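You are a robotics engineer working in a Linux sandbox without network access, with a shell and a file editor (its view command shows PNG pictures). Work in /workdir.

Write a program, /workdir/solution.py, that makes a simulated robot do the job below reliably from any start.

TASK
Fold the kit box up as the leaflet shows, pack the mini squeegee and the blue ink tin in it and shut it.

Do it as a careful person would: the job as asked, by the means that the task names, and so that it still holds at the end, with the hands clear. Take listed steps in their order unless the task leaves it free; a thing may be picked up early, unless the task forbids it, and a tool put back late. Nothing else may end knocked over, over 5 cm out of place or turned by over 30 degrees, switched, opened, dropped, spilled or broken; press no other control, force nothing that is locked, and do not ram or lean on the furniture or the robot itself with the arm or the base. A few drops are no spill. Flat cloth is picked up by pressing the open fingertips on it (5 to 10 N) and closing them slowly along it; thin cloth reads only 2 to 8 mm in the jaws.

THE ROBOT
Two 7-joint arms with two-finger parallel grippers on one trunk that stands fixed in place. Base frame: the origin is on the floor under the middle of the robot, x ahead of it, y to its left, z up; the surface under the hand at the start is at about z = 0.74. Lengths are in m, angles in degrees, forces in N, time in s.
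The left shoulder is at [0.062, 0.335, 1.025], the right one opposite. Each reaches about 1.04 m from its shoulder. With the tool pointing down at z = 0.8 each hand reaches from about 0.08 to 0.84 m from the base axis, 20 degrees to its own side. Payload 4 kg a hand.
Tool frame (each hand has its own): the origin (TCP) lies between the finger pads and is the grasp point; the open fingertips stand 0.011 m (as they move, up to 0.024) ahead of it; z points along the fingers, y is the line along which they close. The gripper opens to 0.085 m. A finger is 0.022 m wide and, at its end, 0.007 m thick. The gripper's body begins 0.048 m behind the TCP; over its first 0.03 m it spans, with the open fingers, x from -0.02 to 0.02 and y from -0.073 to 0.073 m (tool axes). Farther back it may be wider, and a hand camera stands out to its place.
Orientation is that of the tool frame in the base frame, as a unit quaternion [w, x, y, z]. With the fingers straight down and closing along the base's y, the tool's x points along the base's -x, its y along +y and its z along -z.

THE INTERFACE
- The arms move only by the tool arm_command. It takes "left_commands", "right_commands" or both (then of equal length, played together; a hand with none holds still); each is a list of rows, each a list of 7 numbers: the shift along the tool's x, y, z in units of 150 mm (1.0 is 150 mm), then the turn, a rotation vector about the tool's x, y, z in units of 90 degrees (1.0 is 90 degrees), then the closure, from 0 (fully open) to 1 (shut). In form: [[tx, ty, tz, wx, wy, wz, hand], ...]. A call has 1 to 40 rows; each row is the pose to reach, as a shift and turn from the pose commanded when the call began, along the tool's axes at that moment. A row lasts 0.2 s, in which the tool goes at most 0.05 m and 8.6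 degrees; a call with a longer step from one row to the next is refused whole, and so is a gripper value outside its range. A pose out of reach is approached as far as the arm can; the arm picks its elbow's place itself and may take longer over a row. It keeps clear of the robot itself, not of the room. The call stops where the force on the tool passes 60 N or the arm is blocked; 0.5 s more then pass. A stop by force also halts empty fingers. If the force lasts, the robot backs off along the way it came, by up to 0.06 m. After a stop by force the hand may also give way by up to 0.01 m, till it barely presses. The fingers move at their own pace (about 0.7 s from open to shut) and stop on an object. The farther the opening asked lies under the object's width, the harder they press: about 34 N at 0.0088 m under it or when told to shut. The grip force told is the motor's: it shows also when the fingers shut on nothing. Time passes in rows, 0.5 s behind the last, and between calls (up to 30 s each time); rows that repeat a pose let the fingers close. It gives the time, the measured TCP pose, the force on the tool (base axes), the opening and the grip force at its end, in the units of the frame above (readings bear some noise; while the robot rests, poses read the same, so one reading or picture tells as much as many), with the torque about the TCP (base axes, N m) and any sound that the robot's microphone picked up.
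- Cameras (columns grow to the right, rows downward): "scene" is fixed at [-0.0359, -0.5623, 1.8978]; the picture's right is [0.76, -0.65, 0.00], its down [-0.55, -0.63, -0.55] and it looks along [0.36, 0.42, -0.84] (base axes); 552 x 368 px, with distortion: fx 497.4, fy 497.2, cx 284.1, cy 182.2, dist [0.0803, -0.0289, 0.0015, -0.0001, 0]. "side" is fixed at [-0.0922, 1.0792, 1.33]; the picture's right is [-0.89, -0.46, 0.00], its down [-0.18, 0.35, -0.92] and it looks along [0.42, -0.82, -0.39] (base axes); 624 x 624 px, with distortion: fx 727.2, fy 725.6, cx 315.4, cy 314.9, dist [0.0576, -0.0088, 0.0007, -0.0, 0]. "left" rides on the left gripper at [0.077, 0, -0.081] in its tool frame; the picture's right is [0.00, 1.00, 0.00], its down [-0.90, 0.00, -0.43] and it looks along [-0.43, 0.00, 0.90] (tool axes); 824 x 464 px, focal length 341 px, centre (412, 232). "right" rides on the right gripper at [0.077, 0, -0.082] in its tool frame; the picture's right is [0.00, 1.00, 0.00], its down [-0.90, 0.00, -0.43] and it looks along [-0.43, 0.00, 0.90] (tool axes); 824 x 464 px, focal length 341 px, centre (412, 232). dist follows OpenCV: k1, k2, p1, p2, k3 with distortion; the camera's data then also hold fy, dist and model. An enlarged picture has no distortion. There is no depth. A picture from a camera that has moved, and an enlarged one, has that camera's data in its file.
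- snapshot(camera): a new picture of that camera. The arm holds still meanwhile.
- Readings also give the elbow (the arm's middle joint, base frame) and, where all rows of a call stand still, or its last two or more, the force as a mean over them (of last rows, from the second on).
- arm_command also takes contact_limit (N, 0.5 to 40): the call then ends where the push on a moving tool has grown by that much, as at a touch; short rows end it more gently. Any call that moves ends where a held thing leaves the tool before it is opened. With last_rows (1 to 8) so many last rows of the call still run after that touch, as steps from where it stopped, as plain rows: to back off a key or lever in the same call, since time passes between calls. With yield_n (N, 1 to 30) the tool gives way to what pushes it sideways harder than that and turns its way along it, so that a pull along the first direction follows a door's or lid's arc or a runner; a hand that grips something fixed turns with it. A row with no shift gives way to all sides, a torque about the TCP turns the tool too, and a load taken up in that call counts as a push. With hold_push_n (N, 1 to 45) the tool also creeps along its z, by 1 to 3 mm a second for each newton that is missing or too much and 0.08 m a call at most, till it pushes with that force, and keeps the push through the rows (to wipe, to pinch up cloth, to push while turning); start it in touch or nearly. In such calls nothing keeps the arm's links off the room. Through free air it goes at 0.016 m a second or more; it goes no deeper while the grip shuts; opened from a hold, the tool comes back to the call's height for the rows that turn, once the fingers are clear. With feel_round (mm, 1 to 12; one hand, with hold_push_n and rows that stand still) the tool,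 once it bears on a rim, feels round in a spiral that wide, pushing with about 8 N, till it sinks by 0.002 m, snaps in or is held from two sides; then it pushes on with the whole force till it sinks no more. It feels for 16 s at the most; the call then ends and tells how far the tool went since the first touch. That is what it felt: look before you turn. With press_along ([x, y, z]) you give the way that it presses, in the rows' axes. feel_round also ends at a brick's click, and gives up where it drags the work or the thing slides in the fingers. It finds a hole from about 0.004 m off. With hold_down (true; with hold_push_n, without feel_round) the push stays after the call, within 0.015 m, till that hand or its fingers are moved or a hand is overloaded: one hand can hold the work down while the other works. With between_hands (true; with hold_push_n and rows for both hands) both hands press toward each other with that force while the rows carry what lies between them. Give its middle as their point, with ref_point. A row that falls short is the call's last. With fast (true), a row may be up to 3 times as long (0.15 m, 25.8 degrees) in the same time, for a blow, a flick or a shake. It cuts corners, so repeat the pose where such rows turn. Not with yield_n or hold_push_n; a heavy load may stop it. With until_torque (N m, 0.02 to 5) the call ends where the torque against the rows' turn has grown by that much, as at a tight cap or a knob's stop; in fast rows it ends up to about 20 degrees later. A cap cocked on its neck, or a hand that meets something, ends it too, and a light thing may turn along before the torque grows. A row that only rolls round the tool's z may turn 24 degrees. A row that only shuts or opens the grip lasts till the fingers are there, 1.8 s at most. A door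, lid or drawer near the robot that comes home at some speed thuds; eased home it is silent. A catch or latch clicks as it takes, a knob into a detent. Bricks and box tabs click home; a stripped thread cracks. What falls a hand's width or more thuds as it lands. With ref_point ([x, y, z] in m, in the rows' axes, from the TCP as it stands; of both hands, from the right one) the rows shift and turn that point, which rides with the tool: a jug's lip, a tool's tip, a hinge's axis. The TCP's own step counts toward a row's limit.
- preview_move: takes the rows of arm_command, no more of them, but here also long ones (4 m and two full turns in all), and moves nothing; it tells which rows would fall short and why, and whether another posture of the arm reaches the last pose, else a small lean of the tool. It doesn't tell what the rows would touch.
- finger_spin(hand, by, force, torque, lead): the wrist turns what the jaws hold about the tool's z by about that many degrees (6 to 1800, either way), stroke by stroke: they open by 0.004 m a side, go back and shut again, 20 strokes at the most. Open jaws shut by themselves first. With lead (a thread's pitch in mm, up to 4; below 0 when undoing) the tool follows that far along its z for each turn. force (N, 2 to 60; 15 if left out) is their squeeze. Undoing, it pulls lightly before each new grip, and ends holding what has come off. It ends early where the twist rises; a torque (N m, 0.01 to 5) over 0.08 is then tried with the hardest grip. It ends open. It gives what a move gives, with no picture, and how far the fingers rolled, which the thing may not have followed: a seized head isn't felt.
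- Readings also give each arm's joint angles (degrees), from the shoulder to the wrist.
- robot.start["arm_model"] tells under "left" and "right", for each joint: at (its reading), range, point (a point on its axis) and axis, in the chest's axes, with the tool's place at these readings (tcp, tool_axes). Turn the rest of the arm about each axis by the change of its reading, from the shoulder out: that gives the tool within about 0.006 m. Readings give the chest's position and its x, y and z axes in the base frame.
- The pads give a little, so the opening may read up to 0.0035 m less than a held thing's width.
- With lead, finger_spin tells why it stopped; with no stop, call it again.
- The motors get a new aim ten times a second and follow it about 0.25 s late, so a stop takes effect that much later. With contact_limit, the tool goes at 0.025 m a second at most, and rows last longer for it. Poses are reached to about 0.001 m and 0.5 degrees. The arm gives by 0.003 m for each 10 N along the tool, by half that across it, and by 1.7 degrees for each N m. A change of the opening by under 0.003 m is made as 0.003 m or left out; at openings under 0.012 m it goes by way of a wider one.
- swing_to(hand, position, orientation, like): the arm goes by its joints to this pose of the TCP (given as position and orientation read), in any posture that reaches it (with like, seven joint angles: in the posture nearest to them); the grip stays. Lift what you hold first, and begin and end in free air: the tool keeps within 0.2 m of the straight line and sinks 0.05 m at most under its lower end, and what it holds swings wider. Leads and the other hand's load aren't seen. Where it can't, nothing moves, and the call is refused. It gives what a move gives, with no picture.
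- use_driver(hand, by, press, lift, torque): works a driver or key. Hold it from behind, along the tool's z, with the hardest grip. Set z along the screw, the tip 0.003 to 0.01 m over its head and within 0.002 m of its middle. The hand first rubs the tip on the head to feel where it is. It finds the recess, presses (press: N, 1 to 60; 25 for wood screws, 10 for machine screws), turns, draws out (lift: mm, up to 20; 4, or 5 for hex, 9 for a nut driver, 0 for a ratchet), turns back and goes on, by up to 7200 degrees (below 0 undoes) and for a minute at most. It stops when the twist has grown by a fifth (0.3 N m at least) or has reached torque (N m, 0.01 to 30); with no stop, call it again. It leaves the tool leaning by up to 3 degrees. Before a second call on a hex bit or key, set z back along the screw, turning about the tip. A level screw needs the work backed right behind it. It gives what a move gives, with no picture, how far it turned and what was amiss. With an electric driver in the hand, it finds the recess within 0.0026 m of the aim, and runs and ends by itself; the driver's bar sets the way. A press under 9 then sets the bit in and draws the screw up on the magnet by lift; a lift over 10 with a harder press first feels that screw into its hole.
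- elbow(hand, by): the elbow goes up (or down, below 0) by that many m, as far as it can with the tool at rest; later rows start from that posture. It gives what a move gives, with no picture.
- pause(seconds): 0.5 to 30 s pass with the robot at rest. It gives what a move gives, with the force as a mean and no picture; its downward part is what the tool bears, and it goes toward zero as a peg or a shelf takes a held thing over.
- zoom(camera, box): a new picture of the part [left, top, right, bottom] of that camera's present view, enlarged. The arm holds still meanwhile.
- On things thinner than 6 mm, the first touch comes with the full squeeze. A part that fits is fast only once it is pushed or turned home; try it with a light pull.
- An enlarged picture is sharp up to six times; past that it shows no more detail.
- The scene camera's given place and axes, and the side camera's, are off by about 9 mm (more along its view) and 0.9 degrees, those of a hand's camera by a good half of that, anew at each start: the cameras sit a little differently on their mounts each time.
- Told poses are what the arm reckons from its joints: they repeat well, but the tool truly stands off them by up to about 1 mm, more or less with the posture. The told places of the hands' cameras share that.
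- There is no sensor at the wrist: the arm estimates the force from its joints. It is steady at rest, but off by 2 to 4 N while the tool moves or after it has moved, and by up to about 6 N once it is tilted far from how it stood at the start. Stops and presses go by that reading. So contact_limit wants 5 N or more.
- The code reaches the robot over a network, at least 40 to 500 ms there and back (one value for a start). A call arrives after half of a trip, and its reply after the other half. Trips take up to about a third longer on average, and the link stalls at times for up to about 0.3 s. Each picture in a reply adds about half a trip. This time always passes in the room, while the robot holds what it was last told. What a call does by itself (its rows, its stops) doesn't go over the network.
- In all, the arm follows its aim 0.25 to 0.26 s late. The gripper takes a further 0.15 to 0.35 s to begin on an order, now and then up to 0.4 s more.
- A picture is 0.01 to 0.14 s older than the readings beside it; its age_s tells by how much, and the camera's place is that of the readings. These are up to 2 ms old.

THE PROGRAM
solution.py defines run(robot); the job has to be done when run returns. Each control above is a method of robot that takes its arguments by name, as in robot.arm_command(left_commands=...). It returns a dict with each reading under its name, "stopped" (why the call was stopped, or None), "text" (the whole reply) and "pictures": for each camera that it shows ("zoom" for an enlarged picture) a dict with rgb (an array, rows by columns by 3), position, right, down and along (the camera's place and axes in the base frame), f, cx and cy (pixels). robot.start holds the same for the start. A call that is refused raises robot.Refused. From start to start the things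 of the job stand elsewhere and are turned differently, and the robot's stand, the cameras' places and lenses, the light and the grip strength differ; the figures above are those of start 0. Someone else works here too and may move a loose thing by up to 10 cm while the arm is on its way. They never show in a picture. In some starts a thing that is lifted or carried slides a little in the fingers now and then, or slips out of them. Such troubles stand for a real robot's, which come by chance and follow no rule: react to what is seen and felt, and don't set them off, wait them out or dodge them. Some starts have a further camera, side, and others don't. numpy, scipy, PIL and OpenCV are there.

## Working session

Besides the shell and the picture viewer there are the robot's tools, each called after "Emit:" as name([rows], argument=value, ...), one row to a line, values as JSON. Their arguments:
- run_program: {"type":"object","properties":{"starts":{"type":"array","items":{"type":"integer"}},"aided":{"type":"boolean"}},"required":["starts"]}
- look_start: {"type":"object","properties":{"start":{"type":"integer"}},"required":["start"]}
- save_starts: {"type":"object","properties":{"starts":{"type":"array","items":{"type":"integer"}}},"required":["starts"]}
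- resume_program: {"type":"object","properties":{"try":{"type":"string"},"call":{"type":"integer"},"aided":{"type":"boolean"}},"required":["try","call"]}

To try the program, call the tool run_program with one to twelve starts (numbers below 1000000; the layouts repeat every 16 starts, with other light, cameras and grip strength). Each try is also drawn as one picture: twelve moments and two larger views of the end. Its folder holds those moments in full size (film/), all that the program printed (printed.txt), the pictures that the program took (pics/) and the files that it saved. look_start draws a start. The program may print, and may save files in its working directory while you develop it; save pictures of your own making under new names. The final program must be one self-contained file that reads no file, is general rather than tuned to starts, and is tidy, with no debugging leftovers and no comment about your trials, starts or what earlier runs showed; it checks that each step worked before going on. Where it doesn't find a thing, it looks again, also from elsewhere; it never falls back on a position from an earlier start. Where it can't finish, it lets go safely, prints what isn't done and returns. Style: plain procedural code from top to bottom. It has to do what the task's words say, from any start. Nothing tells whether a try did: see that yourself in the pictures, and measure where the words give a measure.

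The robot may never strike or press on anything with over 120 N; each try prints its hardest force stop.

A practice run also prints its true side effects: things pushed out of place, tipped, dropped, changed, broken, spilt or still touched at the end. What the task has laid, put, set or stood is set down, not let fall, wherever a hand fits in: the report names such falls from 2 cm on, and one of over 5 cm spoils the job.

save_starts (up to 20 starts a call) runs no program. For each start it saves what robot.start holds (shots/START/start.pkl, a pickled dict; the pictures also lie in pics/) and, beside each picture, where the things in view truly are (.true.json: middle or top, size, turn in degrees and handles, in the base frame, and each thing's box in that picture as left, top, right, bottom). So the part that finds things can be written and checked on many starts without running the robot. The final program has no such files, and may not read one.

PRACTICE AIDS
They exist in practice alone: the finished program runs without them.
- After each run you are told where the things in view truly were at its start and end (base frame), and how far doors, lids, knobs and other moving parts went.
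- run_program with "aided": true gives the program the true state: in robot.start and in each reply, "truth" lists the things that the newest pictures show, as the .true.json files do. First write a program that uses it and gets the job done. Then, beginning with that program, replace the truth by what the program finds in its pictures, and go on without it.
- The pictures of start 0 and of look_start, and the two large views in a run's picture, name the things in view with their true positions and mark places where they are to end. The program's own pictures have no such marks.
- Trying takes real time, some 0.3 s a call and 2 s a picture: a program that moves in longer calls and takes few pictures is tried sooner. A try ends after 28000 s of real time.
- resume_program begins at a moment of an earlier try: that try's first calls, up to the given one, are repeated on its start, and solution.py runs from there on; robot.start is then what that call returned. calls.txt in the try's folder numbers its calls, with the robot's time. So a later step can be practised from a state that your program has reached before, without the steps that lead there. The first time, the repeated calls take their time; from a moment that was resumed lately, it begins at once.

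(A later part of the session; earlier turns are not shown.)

Emit:
run_program(starts=[1,2,5,8,9,11,12,13], aided=true)

```text
start 1: the program ran to its end; ended at 99 s after 56 calls; force stops 1, the hardest at 60 N; side effects: none; picture: runs/048_start1/film.png
truly, at the start (base frame, m): kit box middle [0.473, 0.141, 0.741], turned -177.0 degrees; mini squeegee middle [0.422, -0.268, 0.748], turned -22.0 degrees; kit box inside top [0.473, 0.14, 0.743], turned -177.0 degrees; blue ink tin middle [0.354, -0.185, 0.748], turned 89.0 degrees; kit box front wall middle [0.468, 0.242, 0.741], turned to -0.0 degrees (shut 90.0, open 0.0); kit box wall top middle [0.467, 0.274, 0.741], turned to -0.0 degrees (shut 90.0, open 0.0); kit box left front ear middle [0.584, 0.244, 0.741], turned to -0.0 degrees (shut 90.0, open 0.0); kit box inner wall middle [0.465, 0.306, 0.741], turned to -0.0 degrees (shut 90.0, open 0.0); kit box left side middle [0.588, 0.147, 0.741], turned to -0.0 degrees (shut 90.0, open 0.0); kit box right front ear middle [0.353, 0.234, 0.741], turned to -0.0 degrees (shut 90.0, open 0.0); kit box lid flap middle [0.486, -0.145, 0.741], turned to -0.0 degrees (shut 90.0, open 0.0); kit box right side middle [0.357, 0.136, 0.741], turned to -0.0 degrees (shut 90.0, open 0.0); box leaflet middle [0.727, 0.074, 0.873], turned -89.0 degrees; kit box back wall middle [0.477, 0.041, 0.741], turned to -0.0 degrees (shut 90.0, open 0.0); kit box right lid wing middle [0.378, -0.063, 0.741], turned to 0.0 degrees (shut 90.0, open 0.0); kit box left back ear middle [0.593, 0.049, 0.741], turned to 0.0 degrees (shut 90.0, open 0.0)
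truly, at the end (base frame, m): kit box middle [0.44, 0.043, 0.742], turned -179.0 degrees; mini squeegee middle [0.489, -0.4, 0.748], turned -9.0 degrees; kit box inside top [0.44, 0.041, 0.743], turned -179.0 degrees; blue ink tin middle [0.369, -0.378, 0.748], turned 78.0 degrees; kit box lid flap middle [0.444, -0.244, 0.742], turned to 0.0 degrees (shut 90.0, open 0.0); kit box inner wall middle [0.438, 0.208, 0.742], turned to 0.3 degrees (shut 90.0, open 0.0); lid middle [0.78, -0.5, 0.821], turned -85.0 degrees; kit box wall top middle [0.439, 0.176, 0.742], turned to -0.2 degrees (shut 90.0, open 0.0); empty teal ink tub middle [0.78, -0.5, 0.781], turned -85.0 degrees; kit box lid middle [0.443, -0.154, 0.742], turned to -0.0 degrees (shut 90.0, open 0.0); kit box left lid wing middle [0.547, -0.156, 0.742], turned to 0.1 degrees (shut 90.0, open 0.0); kit box front wall middle [0.439, 0.143, 0.742], turned to 0.0 degrees (shut 90.0, open 0.0); kit box left front ear middle [0.555, 0.142, 0.742], turned to 0.1 degrees (shut 90.0, open 0.0); kit box right lid wing middle [0.339, -0.158, 0.742], turned to 0.4 degrees (shut 90.0, open 0.0); kit box right front ear middle [0.324, 0.139, 0.742], turned to 0.1 degrees (shut 90.0, open 0.0); kit box back wall middle [0.442, -0.058, 0.742], turned to 0.0 degrees (shut 90.0, open 0.0)
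truly, parts that move: kit box front wall turns from 90 (shut) to 0 (open) degrees: -0 at the start, -0.2 to -0 on the way, 0 at the end; kit box wall top turns from 90 (shut) to 0 (open) degrees: -0 at the start, -0.4 to -0 on the way, -0.2 at the end; kit box left front ear turns from 90 (shut) to 0 (open) degrees: -0 at the start, -0 to 0.1 on the way, 0.1 at the end; kit box inner wall turns from 90 (shut) to 0 (open) degrees: -0 at the start, -0 to 0.6 on the way, 0.3 at the end; kit box left side turns from 90 (shut) to 0 (open) degrees: -0 at the start, -0 to -0 on the way, 0 at the end; kit box right front ear turns from 90 (shut) to 0 (open) degrees: -0 at the start, -0 to 0.1 on the way, 0.1 at the end; kit box lid flap turns from 90 (shut) to 0 (open) degrees: -0 at the start, -0 to 0.2 on the way, 0 at the end; kit box right side turns from 90 (shut) to 0 (open) degrees: -0 at the start, -0 to -0 on the way, 0 at the end
Stopped: stopped in row 2 (right hand): the force on the tool passed its limit at 60 N (the readings are from after the stop); the commanded pose is now the measured one. Not done: finding the things and making room; raising the sides; folding the ears in; locking the front wall; raising the wings; raising the flap; packing the squeegee and the tin; shutting the lid.

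start 2: the program ran to its end; ended at 794 s after 295 calls; force stops 0; side effects: none; picture: runs/048_start2/film.png
truly, at the start (base frame, m): kit box middle [0.395, 0.1, 0.741], turned 6.0 degrees; mini squeegee middle [0.452, -0.26, 0.748], turned 22.0 degrees; kit box inside top [0.394, 0.102, 0.743], turned 6.0 degrees; blue ink tin middle [0.511, -0.167, 0.748], turned -175.0 degrees; kit box right side middle [0.51, 0.111, 0.741], turned to -0.0 degrees (shut 90.0, open 0.0); kit box front wall middle [0.405, 0.0, 0.741], turned to -0.0 degrees (shut 90.0, open 0.0); kit box right front ear middle [0.519, 0.014, 0.741], turned to -0.0 degrees (shut 90.0, open 0.0); kit box wall top middle [0.408, -0.033, 0.741], turned to -0.0 degrees (shut 90.0, open 0.0); kit box right back ear middle [0.5, 0.208, 0.741], turned to 0.0 degrees (shut 90.0, open 0.0); kit box back wall middle [0.385, 0.2, 0.741], turned to -0.0 degrees (shut 90.0, open 0.0); kit box inner wall middle [0.411, -0.064, 0.741], turned to -0.0 degrees (shut 90.0, open 0.0); kit box left side middle [0.28, 0.089, 0.741], turned to -0.0 degrees (shut 90.0, open 0.0); kit box left front ear middle [0.289, -0.009, 0.741], turned to -0.0 degrees (shut 90.0, open 0.0); kit box left back ear middle [0.27, 0.186, 0.741], turned to 0.0 degrees (shut 90.0, open 0.0); kit box lid middle [0.375, 0.295, 0.741], turned to -0.0 degrees (shut 90.0, open 0.0); kit box right lid wing middle [0.478, 0.309, 0.741], turned to 0.0 degrees (shut 90.0, open 0.0)
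truly, at the end (base frame, m): kit box middle [0.473, 0.01, 0.741], turned 0.0 degrees; mini squeegee middle [0.476, 0.041, 0.751], turned 1.0 degrees; kit box inside top [0.473, 0.011, 0.743], turned 0.0 degrees; blue ink tin middle [0.475, -0.011, 0.751], turned -110.0 degrees; kit box back wall middle [0.472, 0.082, 0.771], turned to 87.9 degrees (shut 90.0, open 0.0); kit box right back ear middle [0.53, 0.078, 0.771], turned to 89.5 degrees (shut 90.0, open 0.0); kit box wall top middle [0.473, -0.059, 0.8], turned to 88.6 degrees (shut 90.0, open 0.0); kit box left back ear middle [0.415, 0.078, 0.771], turned to 89.5 degrees (shut 90.0, open 0.0); kit box front wall middle [0.473, -0.062, 0.771], turned to 89.5 degrees (shut 90.0, open 0.0); lid middle [0.88, -0.4, 0.821], turned -85.0 degrees; kit box inner wall middle [0.473, -0.055, 0.771], turned to 91.0 degrees (shut 90.0, open 0.0); kit box right front ear middle [0.531, -0.059, 0.771], turned to 89.6 degrees (shut 90.0, open 0.0); kit box left front ear middle [0.416, -0.059, 0.771], turned to 89.6 degrees (shut 90.0, open 0.0); kit box lid flap middle [0.473, -0.051, 0.771], turned to 86.0 degrees (shut 90.0, open 0.0); box leaflet middle [0.844, 0.225, 0.873], turned -87.0 degrees; empty teal ink tub middle [0.88, -0.4, 0.781], turned -85.0 degrees
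truly, parts that move: kit box right side turns from 90 (shut) to 0 (open) degrees: -0 at the start, -0 to 159 on the way, 89.6 at the end; kit box front wall turns from 90 (shut) to 0 (open) degrees: -0 at the start, -0.1 to 90.5 on the way, 89.5 at the end; kit box right front ear turns from 90 (shut) to 0 (open) degrees: -0 at the start, -71.7 to 146.1 on the way, 89.6 at the end; kit box wall top turns from 90 (shut) to 0 (open) degrees: -0 at the start, -0.4 to 97.8 on the way, 88.6 at the end; kit box right back ear turns from 90 (shut) to 0 (open) degrees: 0 at the start, -71.7 to 145.9 on the way, 89.5 at the end; kit box back wall turns from 90 (shut) to 0 (open) degrees: -0 at the start, -0.2 to 90.4 on the way, 87.9 at the end; kit box inner wall turns from 90 (shut) to 0 (open) degrees: -0 at the start, -6.2 to 94.7 on the way, 91 at the end; kit box left side turns from 90 (shut) to 0 (open) degrees: -0 at the start, -0 to 157.9 on the way, 89.6 at the end
The box is folded, packed and shut.

start 5: the program ran to its end; ended at 764 s after 320 calls; force stops 0; side effects: none; picture: runs/048_start5/film.png
truly, at the start (base frame, m): kit box middle [0.383, 0.127, 0.741], turned 16.0 degrees; mini squeegee middle [0.338, -0.191, 0.748], turned 66.0 degrees; kit box inside top [0.382, 0.129, 0.743], turned 16.0 degrees; blue ink tin middle [0.565, -0.206, 0.748], turned 10.0 degrees; kit box right back ear middle [0.467, 0.252, 0.741], turned to 0.0 degrees (shut 90.0, open 0.0); kit box right side middle [0.494, 0.158, 0.741], turned to -0.0 degrees (shut 90.0, open 0.0); kit box right lid wing middle [0.428, 0.347, 0.741], turned to 0.0 degrees (shut 90.0, open 0.0); kit box back wall middle [0.355, 0.224, 0.741], turned to -0.0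 degrees (shut 90.0, open 0.0); kit box lid middle [0.33, 0.316, 0.741], turned to 0.0 degrees (shut 90.0, open 0.0); kit box right front ear middle [0.52, 0.064, 0.741], turned to -0.0 degrees (shut 90.0, open 0.0); kit box front wall middle [0.41, 0.03, 0.741], turned to -0.0 degrees (shut 90.0, open 0.0); kit box lid flap middle [0.305, 0.403, 0.741], turned to 0.0 degrees (shut 90.0, open 0.0); kit box left back ear middle [0.245, 0.19, 0.741], turned to 0.0 degrees (shut 90.0, open 0.0); box leaflet middle [0.768, 0.11, 0.873], turned -86.0 degrees; kit box left lid wing middle [0.229, 0.291, 0.741], turned to 0.0 degrees (shut 90.0, open 0.0); kit box wall top middle [0.419, -0.001, 0.741], turned to -0.0 degrees (shut 90.0, open 0.0)
truly, at the end (base frame, m): kit box middle [0.467, 0.012, 0.741], turned 1.0 degrees; mini squeegee middle [0.468, 0.043, 0.751], turned 1.0 degrees; kit box inside top [0.467, 0.013, 0.743], turned 1.0 degrees; blue ink tin middle [0.47, -0.01, 0.751], turned 98.0 degrees; lid middle [0.83, -0.4, 0.821], turned -85.0 degrees; kit box back wall middle [0.465, 0.084, 0.771], turned to 88.0 degrees (shut 90.0, open 0.0); empty teal ink tub middle [0.83, -0.4, 0.781], turned -85.0 degrees; kit box right back ear middle [0.523, 0.081, 0.771], turned to 89.5 degrees (shut 90.0, open 0.0); kit box left back ear middle [0.408, 0.079, 0.771], turned to 89.5 degrees (shut 90.0, open 0.0); kit box wall top middle [0.469, -0.057, 0.799], turned to 91.9 degrees (shut 90.0, open 0.0); kit box front wall middle [0.469, -0.06, 0.771], turned to 89.5 degrees (shut 90.0, open 0.0); kit box inner wall middle [0.469, -0.053, 0.771], turned to 87.4 degrees (shut 90.0, open 0.0); kit box right front ear middle [0.526, -0.055, 0.771], turned to 89.6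 degrees (shut 90.0, open 0.0); kit box left front ear middle [0.412, -0.058, 0.771], turned to 89.6 degrees (shut 90.0, open 0.0); kit box lid flap middle [0.469, -0.049, 0.771], turned to 86.0 degrees (shut 90.0, open 0.0); kit box lid middle [0.467, 0.019, 0.797], turned to 93.8 degrees (shut 90.0, open 0.0)
truly, parts that move: kit box right back ear turns from 90 (shut) to 0 (open) degrees: 0 at the start, -71.6 to 146 on the way, 89.5 at the end; kit box right side turns from 90 (shut) to 0 (open) degrees: -0 at the start, -0 to 158.9 on the way, 89.9 at the end; kit box right lid wing turns from 90 (shut) to 0 (open) degrees: 0 at the start, 0 to 167.1 on the way, 98.9 at the end; kit box back wall turns from 90 (shut) to 0 (open) degrees: -0 at the start, -0.2 to 90.4 on the way, 88 at the end; kit box lid turns from 90 (shut) to 0 (open) degrees: 0 at the start, -0.4 to 93.9 on the way, 93.8 at the end; kit box right front ear turns from 90 (shut) to 0 (open) degrees: -0 at the start, -71.6 to 147.1 on the way, 89.6 at the end; kit box front wall turns from 90 (shut) to 0 (open) degrees: -0 at the start, -0.1 to 90.5 on the way, 89.5 at the end; kit box lid flap turns from 90 (shut) to 0 (open) degrees: 0 at the start, 0 to 117 on the way, 86 at the end
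The box is folded, packed and shut.

start 8: the program ran to its end; ended at 812 s after 314 calls; force stops 0; side effects: none; picture: runs/048_start8/film.png
truly, at the start (base frame, m): kit box middle [0.424, 0.262, 0.741], turned -15.0 degrees; mini squeegee middle [0.305, -0.001, 0.748], turned -24.0 degrees; kit box inside top [0.425, 0.263, 0.743], turned -15.0 degrees; blue ink tin middle [0.47, -0.033, 0.748], turned 74.0 degrees; kit box lid flap middle [0.496, 0.539, 0.741], turned to -0.0 degrees (shut 90.0, open 0.0); kit box lid middle [0.474, 0.452, 0.741], turned to 0.0 degrees (shut 90.0, open 0.0); kit box inner wall middle [0.383, 0.102, 0.741], turned to -0.0 degrees (shut 90.0, open 0.0); kit box right lid wing middle [0.575, 0.429, 0.741], turned to 0.0 degrees (shut 90.0, open 0.0); kit box left lid wing middle [0.374, 0.481, 0.741], turned to 0.0 degrees (shut 90.0, open 0.0); kit box wall top middle [0.391, 0.133, 0.741], turned to -0.0 degrees (shut 90.0, open 0.0); kit box back wall middle [0.45, 0.359, 0.741], turned to -0.0 degrees (shut 90.0, open 0.0); kit box front wall middle [0.399, 0.164, 0.741], turned to -0.0 degrees (shut 90.0, open 0.0); kit box right back ear middle [0.561, 0.327, 0.741], turned to 0.0 degrees (shut 90.0, open 0.0); kit box right front ear middle [0.512, 0.138, 0.741], turned to -0.0 degrees (shut 90.0, open 0.0); kit box left back ear middle [0.337, 0.385, 0.741], turned to 0.0 degrees (shut 90.0, open 0.0); kit box left front ear middle [0.288, 0.196, 0.741], turned to -0.0 degrees (shut 90.0, open 0.0)
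truly, at the end (base frame, m): kit box middle [0.474, 0.011, 0.741], turned -1.0 degrees; mini squeegee middle [0.48, 0.043, 0.751], turned -1.0 degrees; kit box inside top [0.474, 0.013, 0.743], turned -1.0 degrees; blue ink tin middle [0.476, -0.009, 0.751], turned 135.0 degrees; lid middle [0.83, -0.35, 0.821], turned -85.0 degrees; box leaflet middle [0.787, 0.225, 0.873], turned -85.0 degrees; kit box back wall middle [0.476, 0.084, 0.771], turned to 87.8 degrees (shut 90.0, open 0.0); empty teal ink tub middle [0.83, -0.35, 0.781], turned -85.0 degrees; kit box left back ear middle [0.419, 0.081, 0.771], turned to 89.5 degrees (shut 90.0, open 0.0); kit box right back ear middle [0.533, 0.078, 0.771], turned to 89.5 degrees (shut 90.0, open 0.0); kit box wall top middle [0.473, -0.057, 0.799], turned to 93.6 degrees (shut 90.0, open 0.0); kit box front wall middle [0.473, -0.061, 0.771], turned to 89.5 degrees (shut 90.0, open 0.0); kit box right front ear middle [0.53, -0.058, 0.771], turned to 89.6 degrees (shut 90.0, open 0.0); kit box inner wall middle [0.473, -0.053, 0.77], turned to 85.7 degrees (shut 90.0, open 0.0); kit box lid flap middle [0.473, -0.049, 0.775], turned to 87.8 degrees (shut 90.0, open 0.0); kit box left front ear middle [0.416, -0.056, 0.771], turned to 89.6 degrees (shut 90.0, open 0.0)
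truly, parts that move: kit box lid flap turns from 90 (shut) to 0 (open) degrees: -0 at the start, -0 to 114.3 on the way, 87.8 at the end; kit box lid turns from 90 (shut) to 0 (open) degrees: 0 at the start, -0.4 to 92 on the way, 92 at the end; kit box inner wall turns from 90 (shut) to 0 (open) degrees: -0 at the start, -4 to 99.1 on the way, 85.7 at the end; kit box right lid wing turns from 90 (shut) to 0 (open) degrees: 0 at the start, 0 to 166.8 on the way, 99 at the end; kit box left lid wing turns from 90 (shut) to 0 (open) degrees: 0 at the start, 0 to 165.9 on the way, 98.4 at the end; kit box wall top turns from 90 (shut) to 0 (open) degrees: -0 at the start, -0.4 to 97.8 on the way, 93.6 at the end; kit box back wall turns from 90 (shut) to 0 (open) degrees: -0 at the start, -0.2 to 90.4 on the way, 87.8 at the end; kit box front wall turns from 90 (shut) to 0 (open) degrees: -0 at the start, -0.1 to 90.5 on the way, 89.5 at the end
The box is folded, packed and shut.

start 9: the program ran to its end; ended at 818 s after 296 calls; force stops 0; side effects: none; picture: runs/048_start9/film.png
truly, at the start (base frame, m): kit box middle [0.406, 0.149, 0.741], turned -2.0 degrees; mini squeegee middle [0.358, -0.235, 0.748], turned -66.0 degrees; kit box inside top [0.406, 0.151, 0.743], turned -2.0 degrees; blue ink tin middle [0.601, -0.171, 0.748], turned -118.0 degrees; kit box right lid wing middle [0.518, 0.344, 0.741], turned to 0.0 degrees (shut 90.0, open 0.0); kit box right back ear middle [0.526, 0.242, 0.741], turned to 0.0 degrees (shut 90.0, open 0.0); kit box lid middle [0.415, 0.345, 0.741], turned to -0.0 degrees (shut 90.0, open 0.0); kit box back wall middle [0.411, 0.25, 0.741], turned to -0.0 degrees (shut 90.0, open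 0.0); kit box right side middle [0.522, 0.144, 0.741], turned to -0.0 degrees (shut 90.0, open 0.0); kit box lid flap middle [0.418, 0.436, 0.741], turned to -0.0 degrees (shut 90.0, open 0.0); kit box left lid wing middle [0.311, 0.353, 0.741], turned to 0.0 degrees (shut 90.0, open 0.0); kit box left back ear middle [0.295, 0.252, 0.741], turned to 0.0 degrees (shut 90.0, open 0.0); box leaflet middle [0.751, 0.099, 0.873], turned -85.0 degrees; kit box right front ear middle [0.518, 0.047, 0.741], turned to -0.0 degrees (shut 90.0, open 0.0); kit box inner wall middle [0.4, -0.016, 0.741], turned to -0.0 degrees (shut 90.0, open 0.0); kit box left side middle [0.291, 0.154, 0.741], turned to -0.0 degrees (shut 90.0, open 0.0)
truly, at the end (base frame, m): kit box middle [0.447, 0.01, 0.741], turned -1.0 degrees; mini squeegee middle [0.454, 0.034, 0.751], turned -1.0 degrees; kit box inside top [0.447, 0.012, 0.743], turned -1.0 degrees; blue ink tin middle [0.449, -0.014, 0.751], turned -27.0 degrees; lid middle [0.83, -0.45, 0.821], turned -85.0 degrees; empty teal ink tub middle [0.83, -0.45, 0.781], turned -85.0 degrees; kit box back wall middle [0.448, 0.083, 0.771], turned to 87.9 degrees (shut 90.0, open 0.0); kit box right back ear middle [0.505, 0.078, 0.771], turned to 89.5 degrees (shut 90.0, open 0.0); kit box wall top middle [0.446, -0.058, 0.799], turned to 91.9 degrees (shut 90.0, open 0.0); kit box left back ear middle [0.391, 0.079, 0.771], turned to 89.5 degrees (shut 90.0, open 0.0); kit box front wall middle [0.446, -0.062, 0.771], turned to 89.5 degrees (shut 90.0, open 0.0); kit box right front ear middle [0.504, -0.059, 0.771], turned to 89.6 degrees (shut 90.0, open 0.0); kit box inner wall middle [0.446, -0.054, 0.771], turned to 87.4 degrees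 (shut 90.0, open 0.0); kit box lid flap middle [0.447, -0.05, 0.774], turned to 87.1 degrees (shut 90.0, open 0.0); kit box left front ear middle [0.389, -0.057, 0.771], turned to 89.6 degrees (shut 90.0, open 0.0)
truly, parts that move: kit box right lid wing turns from 90 (shut) to 0 (open) degrees: 0 at the start, 0 to 167.3 on the way, 99.2 at the end; kit box right back ear turns from 90 (shut) to 0 (open) degrees: 0 at the start, -67.2 to 148.8 on the way, 89.5 at the end; kit box lid turns from 90 (shut) to 0 (open) degrees: -0 at the start, -0.3 to 92.8 on the way, 92.7 at the end; kit box back wall turns from 90 (shut) to 0 (open) degrees: -0 at the start, -0.2 to 90.4 on the way, 87.9 at the end; kit box right side turns from 90 (shut) to 0 (open) degrees: -0 at the start, -0 to 157.6 on the way, 90 at the end; kit box lid flap turns from 90 (shut) to 0 (open) degrees: -0 at the start, -0 to 112.3 on the way, 87.1 at the end; kit box left lid wing turns from 90 (shut) to 0 (open) degrees: 0 at the start, 0 to 165 on the way, 97.7 at the end; kit box left back ear turns from 90 (shut) to 0 (open) degrees: 0 at the start, -60.8 to 145.4 on the way, 89.5 at the end
The box is folded, packed and shut.

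start 11: the program ran to its end; ended at 766 s after 325 calls; force stops 0; side effects: none; picture: runs/048_start11/film.png
truly, at the start (base frame, m): kit box middle [0.436, 0.177, 0.741], turned -21.0 degrees; mini squeegee middle [0.441, -0.22, 0.748], turned 0.0 degrees; kit box inside top [0.437, 0.179, 0.743], turned -21.0 degrees; blue ink tin middle [0.613, -0.02, 0.748], turned -80.0 degrees; kit box right back ear middle [0.579, 0.227, 0.741], turned to 0.0 degrees (shut 90.0, open 0.0); kit box right lid wing middle [0.605, 0.327, 0.741], turned to 0.0 degrees (shut 90.0, open 0.0); kit box back wall middle [0.472, 0.271, 0.741], turned to -0.0 degrees (shut 90.0, open 0.0); kit box lid middle [0.507, 0.361, 0.741], turned to 0.0 degrees (shut 90.0, open 0.0); kit box right side middle [0.545, 0.136, 0.741], turned to -0.0 degrees (shut 90.0, open 0.0); kit box lid flap middle [0.539, 0.445, 0.741], turned to -0.0 degrees (shut 90.0, open 0.0); kit box left lid wing middle [0.411, 0.401, 0.741], turned to 0.0 degrees (shut 90.0, open 0.0); box leaflet middle [0.834, 0.316, 0.873], turned -86.0 degrees; kit box left back ear middle [0.363, 0.31, 0.741], turned to 0.0 degrees (shut 90.0, open 0.0); kit box right front ear middle [0.51, 0.045, 0.741], turned to -0.0 degrees (shut 90.0, open 0.0); kit box left side middle [0.328, 0.219, 0.741], turned to -0.0 degrees (shut 90.0, open 0.0); kit box front wall middle [0.4, 0.083, 0.741], turned to -0.0 degrees (shut 90.0, open 0.0)
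truly, at the end (base frame, m): kit box middle [0.472, 0.012, 0.741], turned -2.0 degrees; mini squeegee middle [0.477, 0.043, 0.751], turned -3.0 degrees; kit box inside top [0.472, 0.014, 0.743], turned -2.0 degrees; blue ink tin middle [0.472, -0.006, 0.751], turned -13.0 degrees; box leaflet middle [0.834, 0.316, 0.873], turned -86.0 degrees; kit box back wall middle [0.475, 0.085, 0.771], turned to 87.9 degrees (shut 90.0, open 0.0); kit box left back ear middle [0.418, 0.083, 0.771], turned to 89.5 degrees (shut 90.0, open 0.0); kit box right back ear middle [0.532, 0.078, 0.771], turned to 89.5 degrees (shut 90.0, open 0.0); kit box wall top middle [0.469, -0.057, 0.799], turned to 93.0 degrees (shut 90.0, open 0.0); kit box front wall middle [0.469, -0.06, 0.771], turned to 89.5 degrees (shut 90.0, open 0.0); kit box right front ear middle [0.527, -0.059, 0.771], turned to 89.6 degrees (shut 90.0, open 0.0); kit box inner wall middle [0.47, -0.053, 0.771], turned to 86.4 degrees (shut 90.0, open 0.0); kit box lid flap middle [0.47, -0.048, 0.774], turned to 87.2 degrees (shut 90.0, open 0.0); lid middle [0.88, -0.35, 0.821], turned -85.0 degrees; kit box left front ear middle [0.412, -0.054, 0.771], turned to 89.6 degrees (shut 90.0, open 0.0)
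truly, parts that move: kit box right back ear turns from 90 (shut) to 0 (open) degrees: 0 at the start, -66.3 to 144.1 on the way, 89.5 at the end; kit box right lid wing turns from 90 (shut) to 0 (open) degrees: 0 at the start, 0 to 166.2 on the way, 98.5 at the end; kit box back wall turns from 90 (shut) to 0 (open) degrees: -0 at the start, -0.2 to 90.4 on the way, 87.9 at the end; kit box lid turns from 90 (shut) to 0 (open) degrees: 0 at the start, -0.4 to 92.7 on the way, 92.6 at the end; kit box right side turns from 90 (shut) to 0 (open) degrees: -0 at the start, -0 to 157.4 on the way, 89.9 at the end; kit box lid flap turns from 90 (shut) to 0 (open) degrees: -0 at the start, -0 to 112.6 on the way, 87.2 at the end; kit box left lid wing turns from 90 (shut) to 0 (open) degrees: 0 at the start, 0 to 165.8 on the way, 98.1 at the end; kit box left back ear turns from 90 (shut) to 0 (open) degrees: 0 at the start, -62.9 to 146.4 on the way, 89.5 at the end
The box is folded, packed and shut.

start 12: the program ran to its end; ended at 111 s after 58 calls; force stops 1, the hardest at 60 N; side effects: none; picture: runs/048_start12/film.png
truly, at the start (base frame, m): kit box middle [0.476, 0.139, 0.741], turned -8.0 degrees; mini squeegee middle [0.454, -0.241, 0.748], turned -89.0 degrees; kit box inside top [0.477, 0.141, 0.743], turned -8.0 degrees; blue ink tin middle [0.452, -0.135, 0.748], turned -110.0 degrees; kit box back wall middle [0.49, 0.239, 0.741], turned to -0.0 degrees (shut 90.0, open 0.0); kit box lid middle [0.503, 0.334, 0.741], turned to 0.0 degrees (shut 90.0, open 0.0); kit box left back ear middle [0.375, 0.251, 0.741], turned to 0.0 degrees (shut 90.0, open 0.0); kit box right back ear middle [0.604, 0.221, 0.741], turned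 to 0.0 degrees (shut 90.0, open 0.0); kit box left lid wing middle [0.4, 0.351, 0.741], turned to 0.0 degrees (shut 90.0, open 0.0); kit box right lid wing middle [0.606, 0.323, 0.741], turned to 0.0 degrees (shut 90.0, open 0.0); kit box left side middle [0.362, 0.155, 0.741], turned to -0.0 degrees (shut 90.0, open 0.0); kit box right side middle [0.591, 0.124, 0.741], turned to -0.0 degrees (shut 90.0, open 0.0); kit box lid flap middle [0.515, 0.424, 0.741], turned to -0.0 degrees (shut 90.0, open 0.0); kit box front wall middle [0.463, 0.039, 0.741], turned to -0.0 degrees (shut 90.0, open 0.0); kit box inner wall middle [0.454, -0.024, 0.741], turned to -0.0 degrees (shut 90.0, open 0.0); kit box left front ear middle [0.349, 0.058, 0.741], turned to -0.0 degrees (shut 90.0, open 0.0)
truly, at the end (base frame, m): kit box middle [0.469, 0.039, 0.742], turned -3.0 degrees; mini squeegee middle [0.456, -0.279, 0.748], turned -172.0 degrees; kit box inside top [0.469, 0.041, 0.743], turned -3.0 degrees; blue ink tin middle [0.579, -0.253, 0.748], turned -138.0 degrees; kit box lid flap middle [0.482, 0.326, 0.742], turned to 0.0 degrees (shut 90.0, open 0.0); kit box lid middle [0.478, 0.235, 0.741], turned to 0.0 degrees (shut 90.0, open 0.0); kit box left lid wing middle [0.374, 0.243, 0.742], turned to 0.2 degrees (shut 90.0, open 0.0); kit box right lid wing middle [0.581, 0.234, 0.742], turned to 0.3 degrees (shut 90.0, open 0.0); kit box back wall middle [0.473, 0.14, 0.741], turned to 0.0 degrees (shut 90.0, open 0.0); kit box inner wall middle [0.461, -0.126, 0.742], turned to 0.1 degrees (shut 90.0, open 0.0); kit box left back ear middle [0.358, 0.142, 0.742], turned to 0.1 degrees (shut 90.0, open 0.0); kit box right back ear middle [0.589, 0.132, 0.742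], turned to 0.1 degrees (shut 90.0, open 0.0); kit box wall top middle [0.463, -0.094, 0.742], turned to -0.1 degrees (shut 90.0, open 0.0); lid middle [0.88, -0.5, 0.821], turned -85.0 degrees; kit box front wall middle [0.464, -0.061, 0.742], turned to -0.0 degrees (shut 90.0, open 0.0); kit box right front ear middle [0.58, -0.063, 0.742], turned to -0.0 degrees (shut 90.0, open 0.0)
truly, parts that move: kit box back wall turns from 90 (shut) to 0 (open) degrees: -0 at the start, -0 to -0 on the way, 0 at the end; kit box lid turns from 90 (shut) to 0 (open) degrees: 0 at the start, 0 to 0 on the way, 0 at the end; kit box left back ear turns from 90 (shut) to 0 (open) degrees: 0 at the start, 0 to 0.1 on the way, 0.1 at the end; kit box right back ear turns from 90 (shut) to 0 (open) degrees: 0 at the start, 0 to 0.1 on the way, 0.1 at the end; kit box left lid wing turns from 90 (shut) to 0 (open) degrees: 0 at the start, 0 to 0.2 on the way, 0.2 at the end; kit box right lid wing turns from 90 (shut) to 0 (open) degrees: 0 at the start, 0 to 0.3 on the way, 0.3 at the end; kit box left side turns from 90 (shut) to 0 (open) degrees: -0 at the start, -0 to -0 on the way, 0 at the end; kit box right side turns from 90 (shut) to 0 (open) degrees: -0 at the start, -0 to 0.1 on the way, 0.1 at the end
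Stopped: stopped in row 2 (left hand): the force on the tool passed its limit at 60 N (the readings are from after the stop); the commanded pose is now the measured one. Not done: finding the things and making room; raising the sides; folding the ears in; locking the front wall; raising the wings; raising the flap; packing the squeegee and the tin; shutting the lid.

start 13: the program ran to its end; ended at 570 s after 263 calls; force stops 0; side effects: none; picture: runs/048_start13/film.png
truly, at the start (base frame, m): kit box middle [0.462, 0.041, 0.741], turned -11.0 degrees; mini squeegee middle [0.402, -0.348, 0.748], turned -143.0 degrees; kit box inside top [0.463, 0.042, 0.743], turned -11.0 degrees; blue ink tin middle [0.47, -0.236, 0.748], turned 98.0 degrees; kit box back wall middle [0.481, 0.14, 0.741], turned to -0.0 degrees (shut 90.0, open 0.0); lid middle [0.83, -0.5, 0.821], turned -85.0 degrees; kit box left side middle [0.348, 0.062, 0.741], turned to -0.0 degrees (shut 90.0, open 0.0); kit box front wall middle [0.444, -0.058, 0.741], turned to -0.0 degrees (shut 90.0, open 0.0); kit box right side middle [0.576, 0.02, 0.741], turned to -0.0 degrees (shut 90.0, open 0.0); kit box left back ear middle [0.366, 0.158, 0.741], turned to 0.0 degrees (shut 90.0, open 0.0); kit box right back ear middle [0.594, 0.116, 0.741], turned to 0.0 degrees (shut 90.0, open 0.0); kit box wall top middle [0.438, -0.09, 0.741], turned to -0.0 degrees (shut 90.0, open 0.0); kit box left front ear middle [0.331, -0.034, 0.741], turned to -0.0 degrees (shut 90.0, open 0.0); empty teal ink tub middle [0.83, -0.5, 0.781], turned -85.0 degrees; kit box right front ear middle [0.558, -0.076, 0.741], turned to -0.0 degrees (shut 90.0, open 0.0); kit box lid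 middle [0.498, 0.234, 0.741], turned to 0.0 degrees (shut 90.0, open 0.0)
truly, at the end (base frame, m): kit box middle [0.471, 0.006, 0.741], turned -3.0 degrees; mini squeegee middle [0.402, -0.348, 0.748], turned -143.0 degrees; kit box inside top [0.471, 0.008, 0.743], turned -3.0 degrees; blue ink tin middle [0.484, -0.256, 0.748], turned 89.0 degrees; kit box lid flap middle [0.488, 0.293, 0.742], turned to 0.0 degrees (shut 90.0, open 0.0); kit box lid middle [0.482, 0.202, 0.742], turned to -0.1 degrees (shut 90.0, open 0.0); kit box left lid wing middle [0.379, 0.212, 0.742], turned to 0.0 degrees (shut 90.0, open 0.0); kit box right lid wing middle [0.586, 0.199, 0.742], turned to 0.0 degrees (shut 90.0, open 0.0); kit box wall top middle [0.464, -0.103, 0.79], turned to 18.0 degrees (shut 90.0, open 0.0); kit box inner wall middle [0.465, -0.087, 0.816], turned to 57.5 degrees (shut 90.0, open 0.0); lid middle [0.83, -0.5, 0.821], turned -85.0 degrees; kit box back wall middle [0.477, 0.107, 0.742], turned to 0.1 degrees (shut 90.0, open 0.0); empty teal ink tub middle [0.83, -0.5, 0.781], turned -85.0 degrees; kit box front wall middle [0.465, -0.084, 0.764], turned to 51.3 degrees (shut 90.0, open 0.0); kit box left back ear middle [0.418, 0.079, 0.77], turned to 87.9 degrees (shut 90.0, open 0.0); kit box right back ear middle [0.531, 0.074, 0.77], turned to 84.7 degrees (shut 90.0, open 0.0)
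truly, parts that move: kit box back wall turns from 90 (shut) to 0 (open) degrees: -0 at the start, -0 to 4.5 on the way, 0.1 at the end; kit box left side turns from 90 (shut) to 0 (open) degrees: -0 at the start, -0 to 152.7 on the way, 90.9 at the end; kit box front wall turns from 90 (shut) to 0 (open) degrees: -0 at the start, -0.1 to 90.5 on the way, 51.3 at the end; kit box right side turns from 90 (shut) to 0 (open) degrees: -0 at the start, -0 to 157.8 on the way, 91.7 at the end; kit box left back ear turns from 90 (shut) to 0 (open) degrees: 0 at the start, -50.9 to 148.9 on the way, 87.9 at the end; kit box right back ear turns from 90 (shut) to 0 (open) degrees: 0 at the start, -68 to 143.9 on the way, 84.7 at the end; kit box wall top turns from 90 (shut) to 0 (open) degrees: -0 at the start, -0.3 to 60.7 on the way, 18 at the end; kit box left front ear turns from 90 (shut) to 0 (open) degrees: -0 at the start, -51 to 146.3 on the way, 88 at the end
Stopped: the tabs of the inner wall do not click into their slots. Not done: locking the front wall; raising the wings; raising the flap; packing the squeegee and the tin; shutting the lid.
```

```bash
cd /workdir; for s in 1 12; do echo == $s; grep "slide_blank" runs/048_start$s/moves.txt | cut -c1-175 | sed 's/prepare:[0-9]*//' | tail -18; done; grep -v " hold  \|STEP" runs/048_start13/log.txt | cut -c1-220 | tail -22
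```

```text
== 1
43 77.8 touch:253 slide_blank:669 left [   0.7 -164.6   26.7] [ 0.7 -0.5  1.1] 0.0 [ 15  39  16 115 -21  29 -76] stopped in row 7 (left hand): the force on the too
44 79.7 touch:253 slide_blank:669 right [ -0.8 250.1  26.9] [-0.6  0.9  0.9] 0.0 [  22   44   -8   99    9   37 -122] stopped in row 6 (right hand): the force on the to
45 80.7 slide_blank:672 left [   0.6 -164.6   26.5] [-1.7 -1.3 10.9] 0.0 [ 15  39  16 115 -21  29 -76] 
45 80.7 slide_blank:672 right [ -0.8 250.1  26.7] [-3.   2.   9.8] 0.0 [  23   44   -7   99    9   37 -122] 
46 81.5 slide_blank:672 left [   0.6 -164.6   26.3] [-3.4 -1.6 18. ] 0.0 [ 15  39  16 115 -21  29 -76] 
46 81.5 slide_blank:672 right [ -0.8 250.1  26.5] [-4.5  2.9 15.5] 0.0 [  23   44   -7   99    9   37 -122] 
47 82.5 slide_blank:672 left [   0.6 -164.6   26.3] [-3.9 -1.6 20.5] 0.0 [ 15  39  16 115 -21  29 -76] 
47 82.5 slide_blank:672 right [ -0.8 250.1  26.4] [-5.6  3.3 19.6] 0.0 [  23   44   -7   99    9   37 -122] 
48 84.0 slide_blank:672 left [  -3.3 -141.1   26.3] [ 2.2 -6.6 21.7] 0.0 [ 19  39  17 115 -22  28 -79] 
48 84.0 slide_blank:672 right [ -8.7 270.4  26.6] [ 3.  -7.2 19.4] 0.0 [  20   43   -7  104    9   33 -120] 
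49 85.5 slide_blank:672 left [ -11.8 -113.4   26.4] [ 2.5 -7.5 22. ] 0.0 [ 24  39  18 116 -23  28 -83] 
49 85.5 slide_blank:672 right [-21.1 296.9  26.9] [ 3.1 -8.1 20.5] 0.0 [  18   41   -7  108    9   30 -118] 
50 87.0 slide_blank:672 left [-21.3 -86.5  26.5] [ 2.9 -8.9 23. ] 0.0 [ 28  39  18 116 -23  28 -86] 
50 87.0 slide_blank:672 right [-33.1 324.1  26.7] [ 4.9 -9.4 22.6] 0.0 [  15   39   -7  112    9   27 -116] 
51 88.5 slide_blank:672 left [-30.6 -58.2  26.3] [ 4.1 -9.4 23.6] 0.0 [ 33  39  19 116 -24  28 -90] 
51 88.5 slide_blank:672 right [-45.9 352.6  26.6] [ 3.1 -8.3 26.6] 0.0 [  11   38   -7  116   10   25 -112] 
52 89.6 slide_blank:672 left [-31.  -55.6  27.1] [-0.2 -0.1  1.9] 0.0 [ 34  39  19 116 -24  28 -90] stopped in row 2 (right hand): the force on the to
52 89.6 slide_blank:672 right [-47.7 356.   27. ] [-0.8  2.4  1.7] 0.0 [  11   38   -7  117    9   25 -112] stopped in row 2 (right hand): the force on the to
== 12
45 89.1 touch:253 slide_blank:669 right [  -0.4 -130.2   26.6] [-0.8  0.5  0.7] 0.0 [  41   48    2   89   -2   43 -136] stopped in row 7 (right hand): the force on the to
46 91.4 touch:253 slide_blank:669 left [  0.3 286.7  26.1] [ 0.  -0.9  1.2] 0.0 [  2  44  21 103 -24  38 -50] stopped in row 8 (left hand): the force on the too
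47 92.4 slide_blank:672 left [  0.2 286.8  25.8] [-1.7 -1.1  9.1] 0.0 [  2  44  21 103 -24  37 -49] 
47 92.4 slide_blank:672 right [  -0.3 -130.1   26.5] [-2.3 -1.8  8.5] 0.0 [  41   48    2   89   -2   43 -136] 
48 93.4 slide_blank:672 left [  0.2 286.8  25.6] [-3.9 -1.7 17.4] 0.0 [  2  44  21 103 -24  37 -49] 
48 93.4 slide_blank:672 right [  -0.3 -130.1   26.4] [-3.8 -3.5 15.8] 0.0 [  41   48    2   89   -2   43 -136] 
49 94.4 slide_blank:672 left [  0.2 286.8  25.6] [-4.3 -2.  19.6] 0.0 [  2  44  21 103 -24  37 -49] 
49 94.4 slide_blank:672 right [  -0.3 -130.1   26.4] [-4.6 -4.4 19.6] 0.0 [  42   48    2   89   -2   43 -136] 
50 95.9 slide_blank:672 left [ -0.8 265.7  25.8] [ 0.7  9.7 20.8] 0.0 [  5  43  21 106 -25  34 -51] 
50 95.9 slide_blank:672 right [   6.7 -149.7   26.4] [-0.6  5.4 19. ] 0.0 [  39   46    2   93   -2   39 -134] 
51 97.5 slide_blank:672 left [ -5.7 237.6  25.7] [ 1.7  8.2 20.4] 0.0 [  8  42  21 108 -26  33 -54] 
51 97.5 slide_blank:672 right [  12.6 -177.    26.5] [-1.9  7.5 18.8] 0.0 [  36   45    2   96   -2   37 -131] 
52 99.1 slide_blank:672 left [-10.  209.5  25.7] [ 4.3  8.9 22.5] 0.0 [ 12  41  21 110 -26  32 -56] 
52 99.1 slide_blank:672 right [  19.1 -204.    26.3] [-2.   8.6 21.1] 0.0 [  33   44    1   99   -2   35 -128] 
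53 100.7 slide_blank:672 left [-15.  180.9  25.7] [ 1.5 10.4 22.7] 0.0 [ 16  41  21 112 -27  30 -59] 
53 100.7 slide_blank:672 right [  25.3 -232.3   26.4] [-2.1  7.8 24.9] 0.0 [  30   43    1  102   -2   34 -125] 
54 101.9 slide_blank:672 left [-15.  177.4  26.1] [0.8 0.6 3.1] 0.0 [ 17  40  22 112 -27  30 -60] stopped in row 2 (left hand): the force on the too
54 101.9 slide_blank:672 right [  26.5 -235.9   26.7] [-0.5  0.7  1.5] 0.0 [  30   43    1  102   -2   34 -124] stopped in row 2 (left hand): the force on the too
 13 t=26 sight gee survey [ 400.5 -348.4   36.9] err [-1.5 -0.4 -0.1] z=8 tilt=0
 13 t=26 sight tin survey [ 468. -236.   90.] err [-2.  0. -0.] z=8 tilt=0
 13 t=26 survey (462.0 41.2 -10.5) err -0.1 0.4 0.0
 13 t=26 edge 224.0 work 470 mirror 1 {'left': array([ 4.8, -3.1, -6. , -0.1,  0.3, -0. ]), 'right': array([ 1.8,  3.2, -0.9,  0.5, -0.2,  0.6])}
 16 t=32 sight tin pick_up [ 467.  -236.5    0. ] err [-3.  -0.5  0. ] z=8 tilt=0
 22 t=40 sight tin put_down [ 479.  -255.5   45. ] err [-4.   0.5 -0. ] z=38 tilt=0
 27 t=46 sight tin put_down [ 482.8 -256.3  153.4] err [-1.2 -0.3  0. ] z=8 tilt=0
 30 t=51 slide_blank  82/1 (462.2 41.3 -10.5) err 0.2 0.5 0.0
 41 t=66 slide_blank  119/0 (467.1 10.3 -3.2) err 0.2 -0.0 -0.0
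 43 t=68 slide_blank  84/0 (467.0 10.7 -3.2) err 0.0 0.4 -0.0
 53 t=82 slide_blank  110/0 (470.3 4.4 -1.5) err 0.3 0.2 -0.0
 71 t=130 raise_sides  128/0 (471.2 5.3 -2.1) err -1.2 0.0 -0.2 s-=92/91 e--=-33/-26 e-+=-26/-26
 90 t=178 raise_sides  140/0 (470.5 6.4 -1.5) err -0.3 0.0 -0.1 s+=94/94 e+-=-38/-38 e++=-37/-38
100 t=225 fold_ears    125/0 (471.1 7.1 -1.6) err -0.6 0.4 -0.1 s-=87/86 e-+=85/88 s+=89/89 e++=86/85
122 t=297 fold_ears    97/0 (472.2 6.3 -1.7) err 0.0 0.9 -0.1 e--=86/86 e+-=86/86
141 t=337 raise_front  134/0 (473.1 6.1 -1.6) err 0.5 0.7 0.2 front=49/49 top=19/7 inner=8/21 e-+=94/88
176 t=403 fold_front   45/1 (473.9 3.6 -2.6) err 1.8 -1.0 -0.1 front=53/52 top=70/34 inner=80/73 s+=91/89
217 t=479 fold_front   40/3 (475.6 2.8 -3.3) err 3.1 -1.6 -0.4 top=17/23 inner=73/58 s-=88/91 s+=96/92
258 t=555 fold_front   43/1 (474.4 4.6 -3.6) err 2.3 -0.4 -0.2 top=12/18
263 t=570 END clicks 0
```

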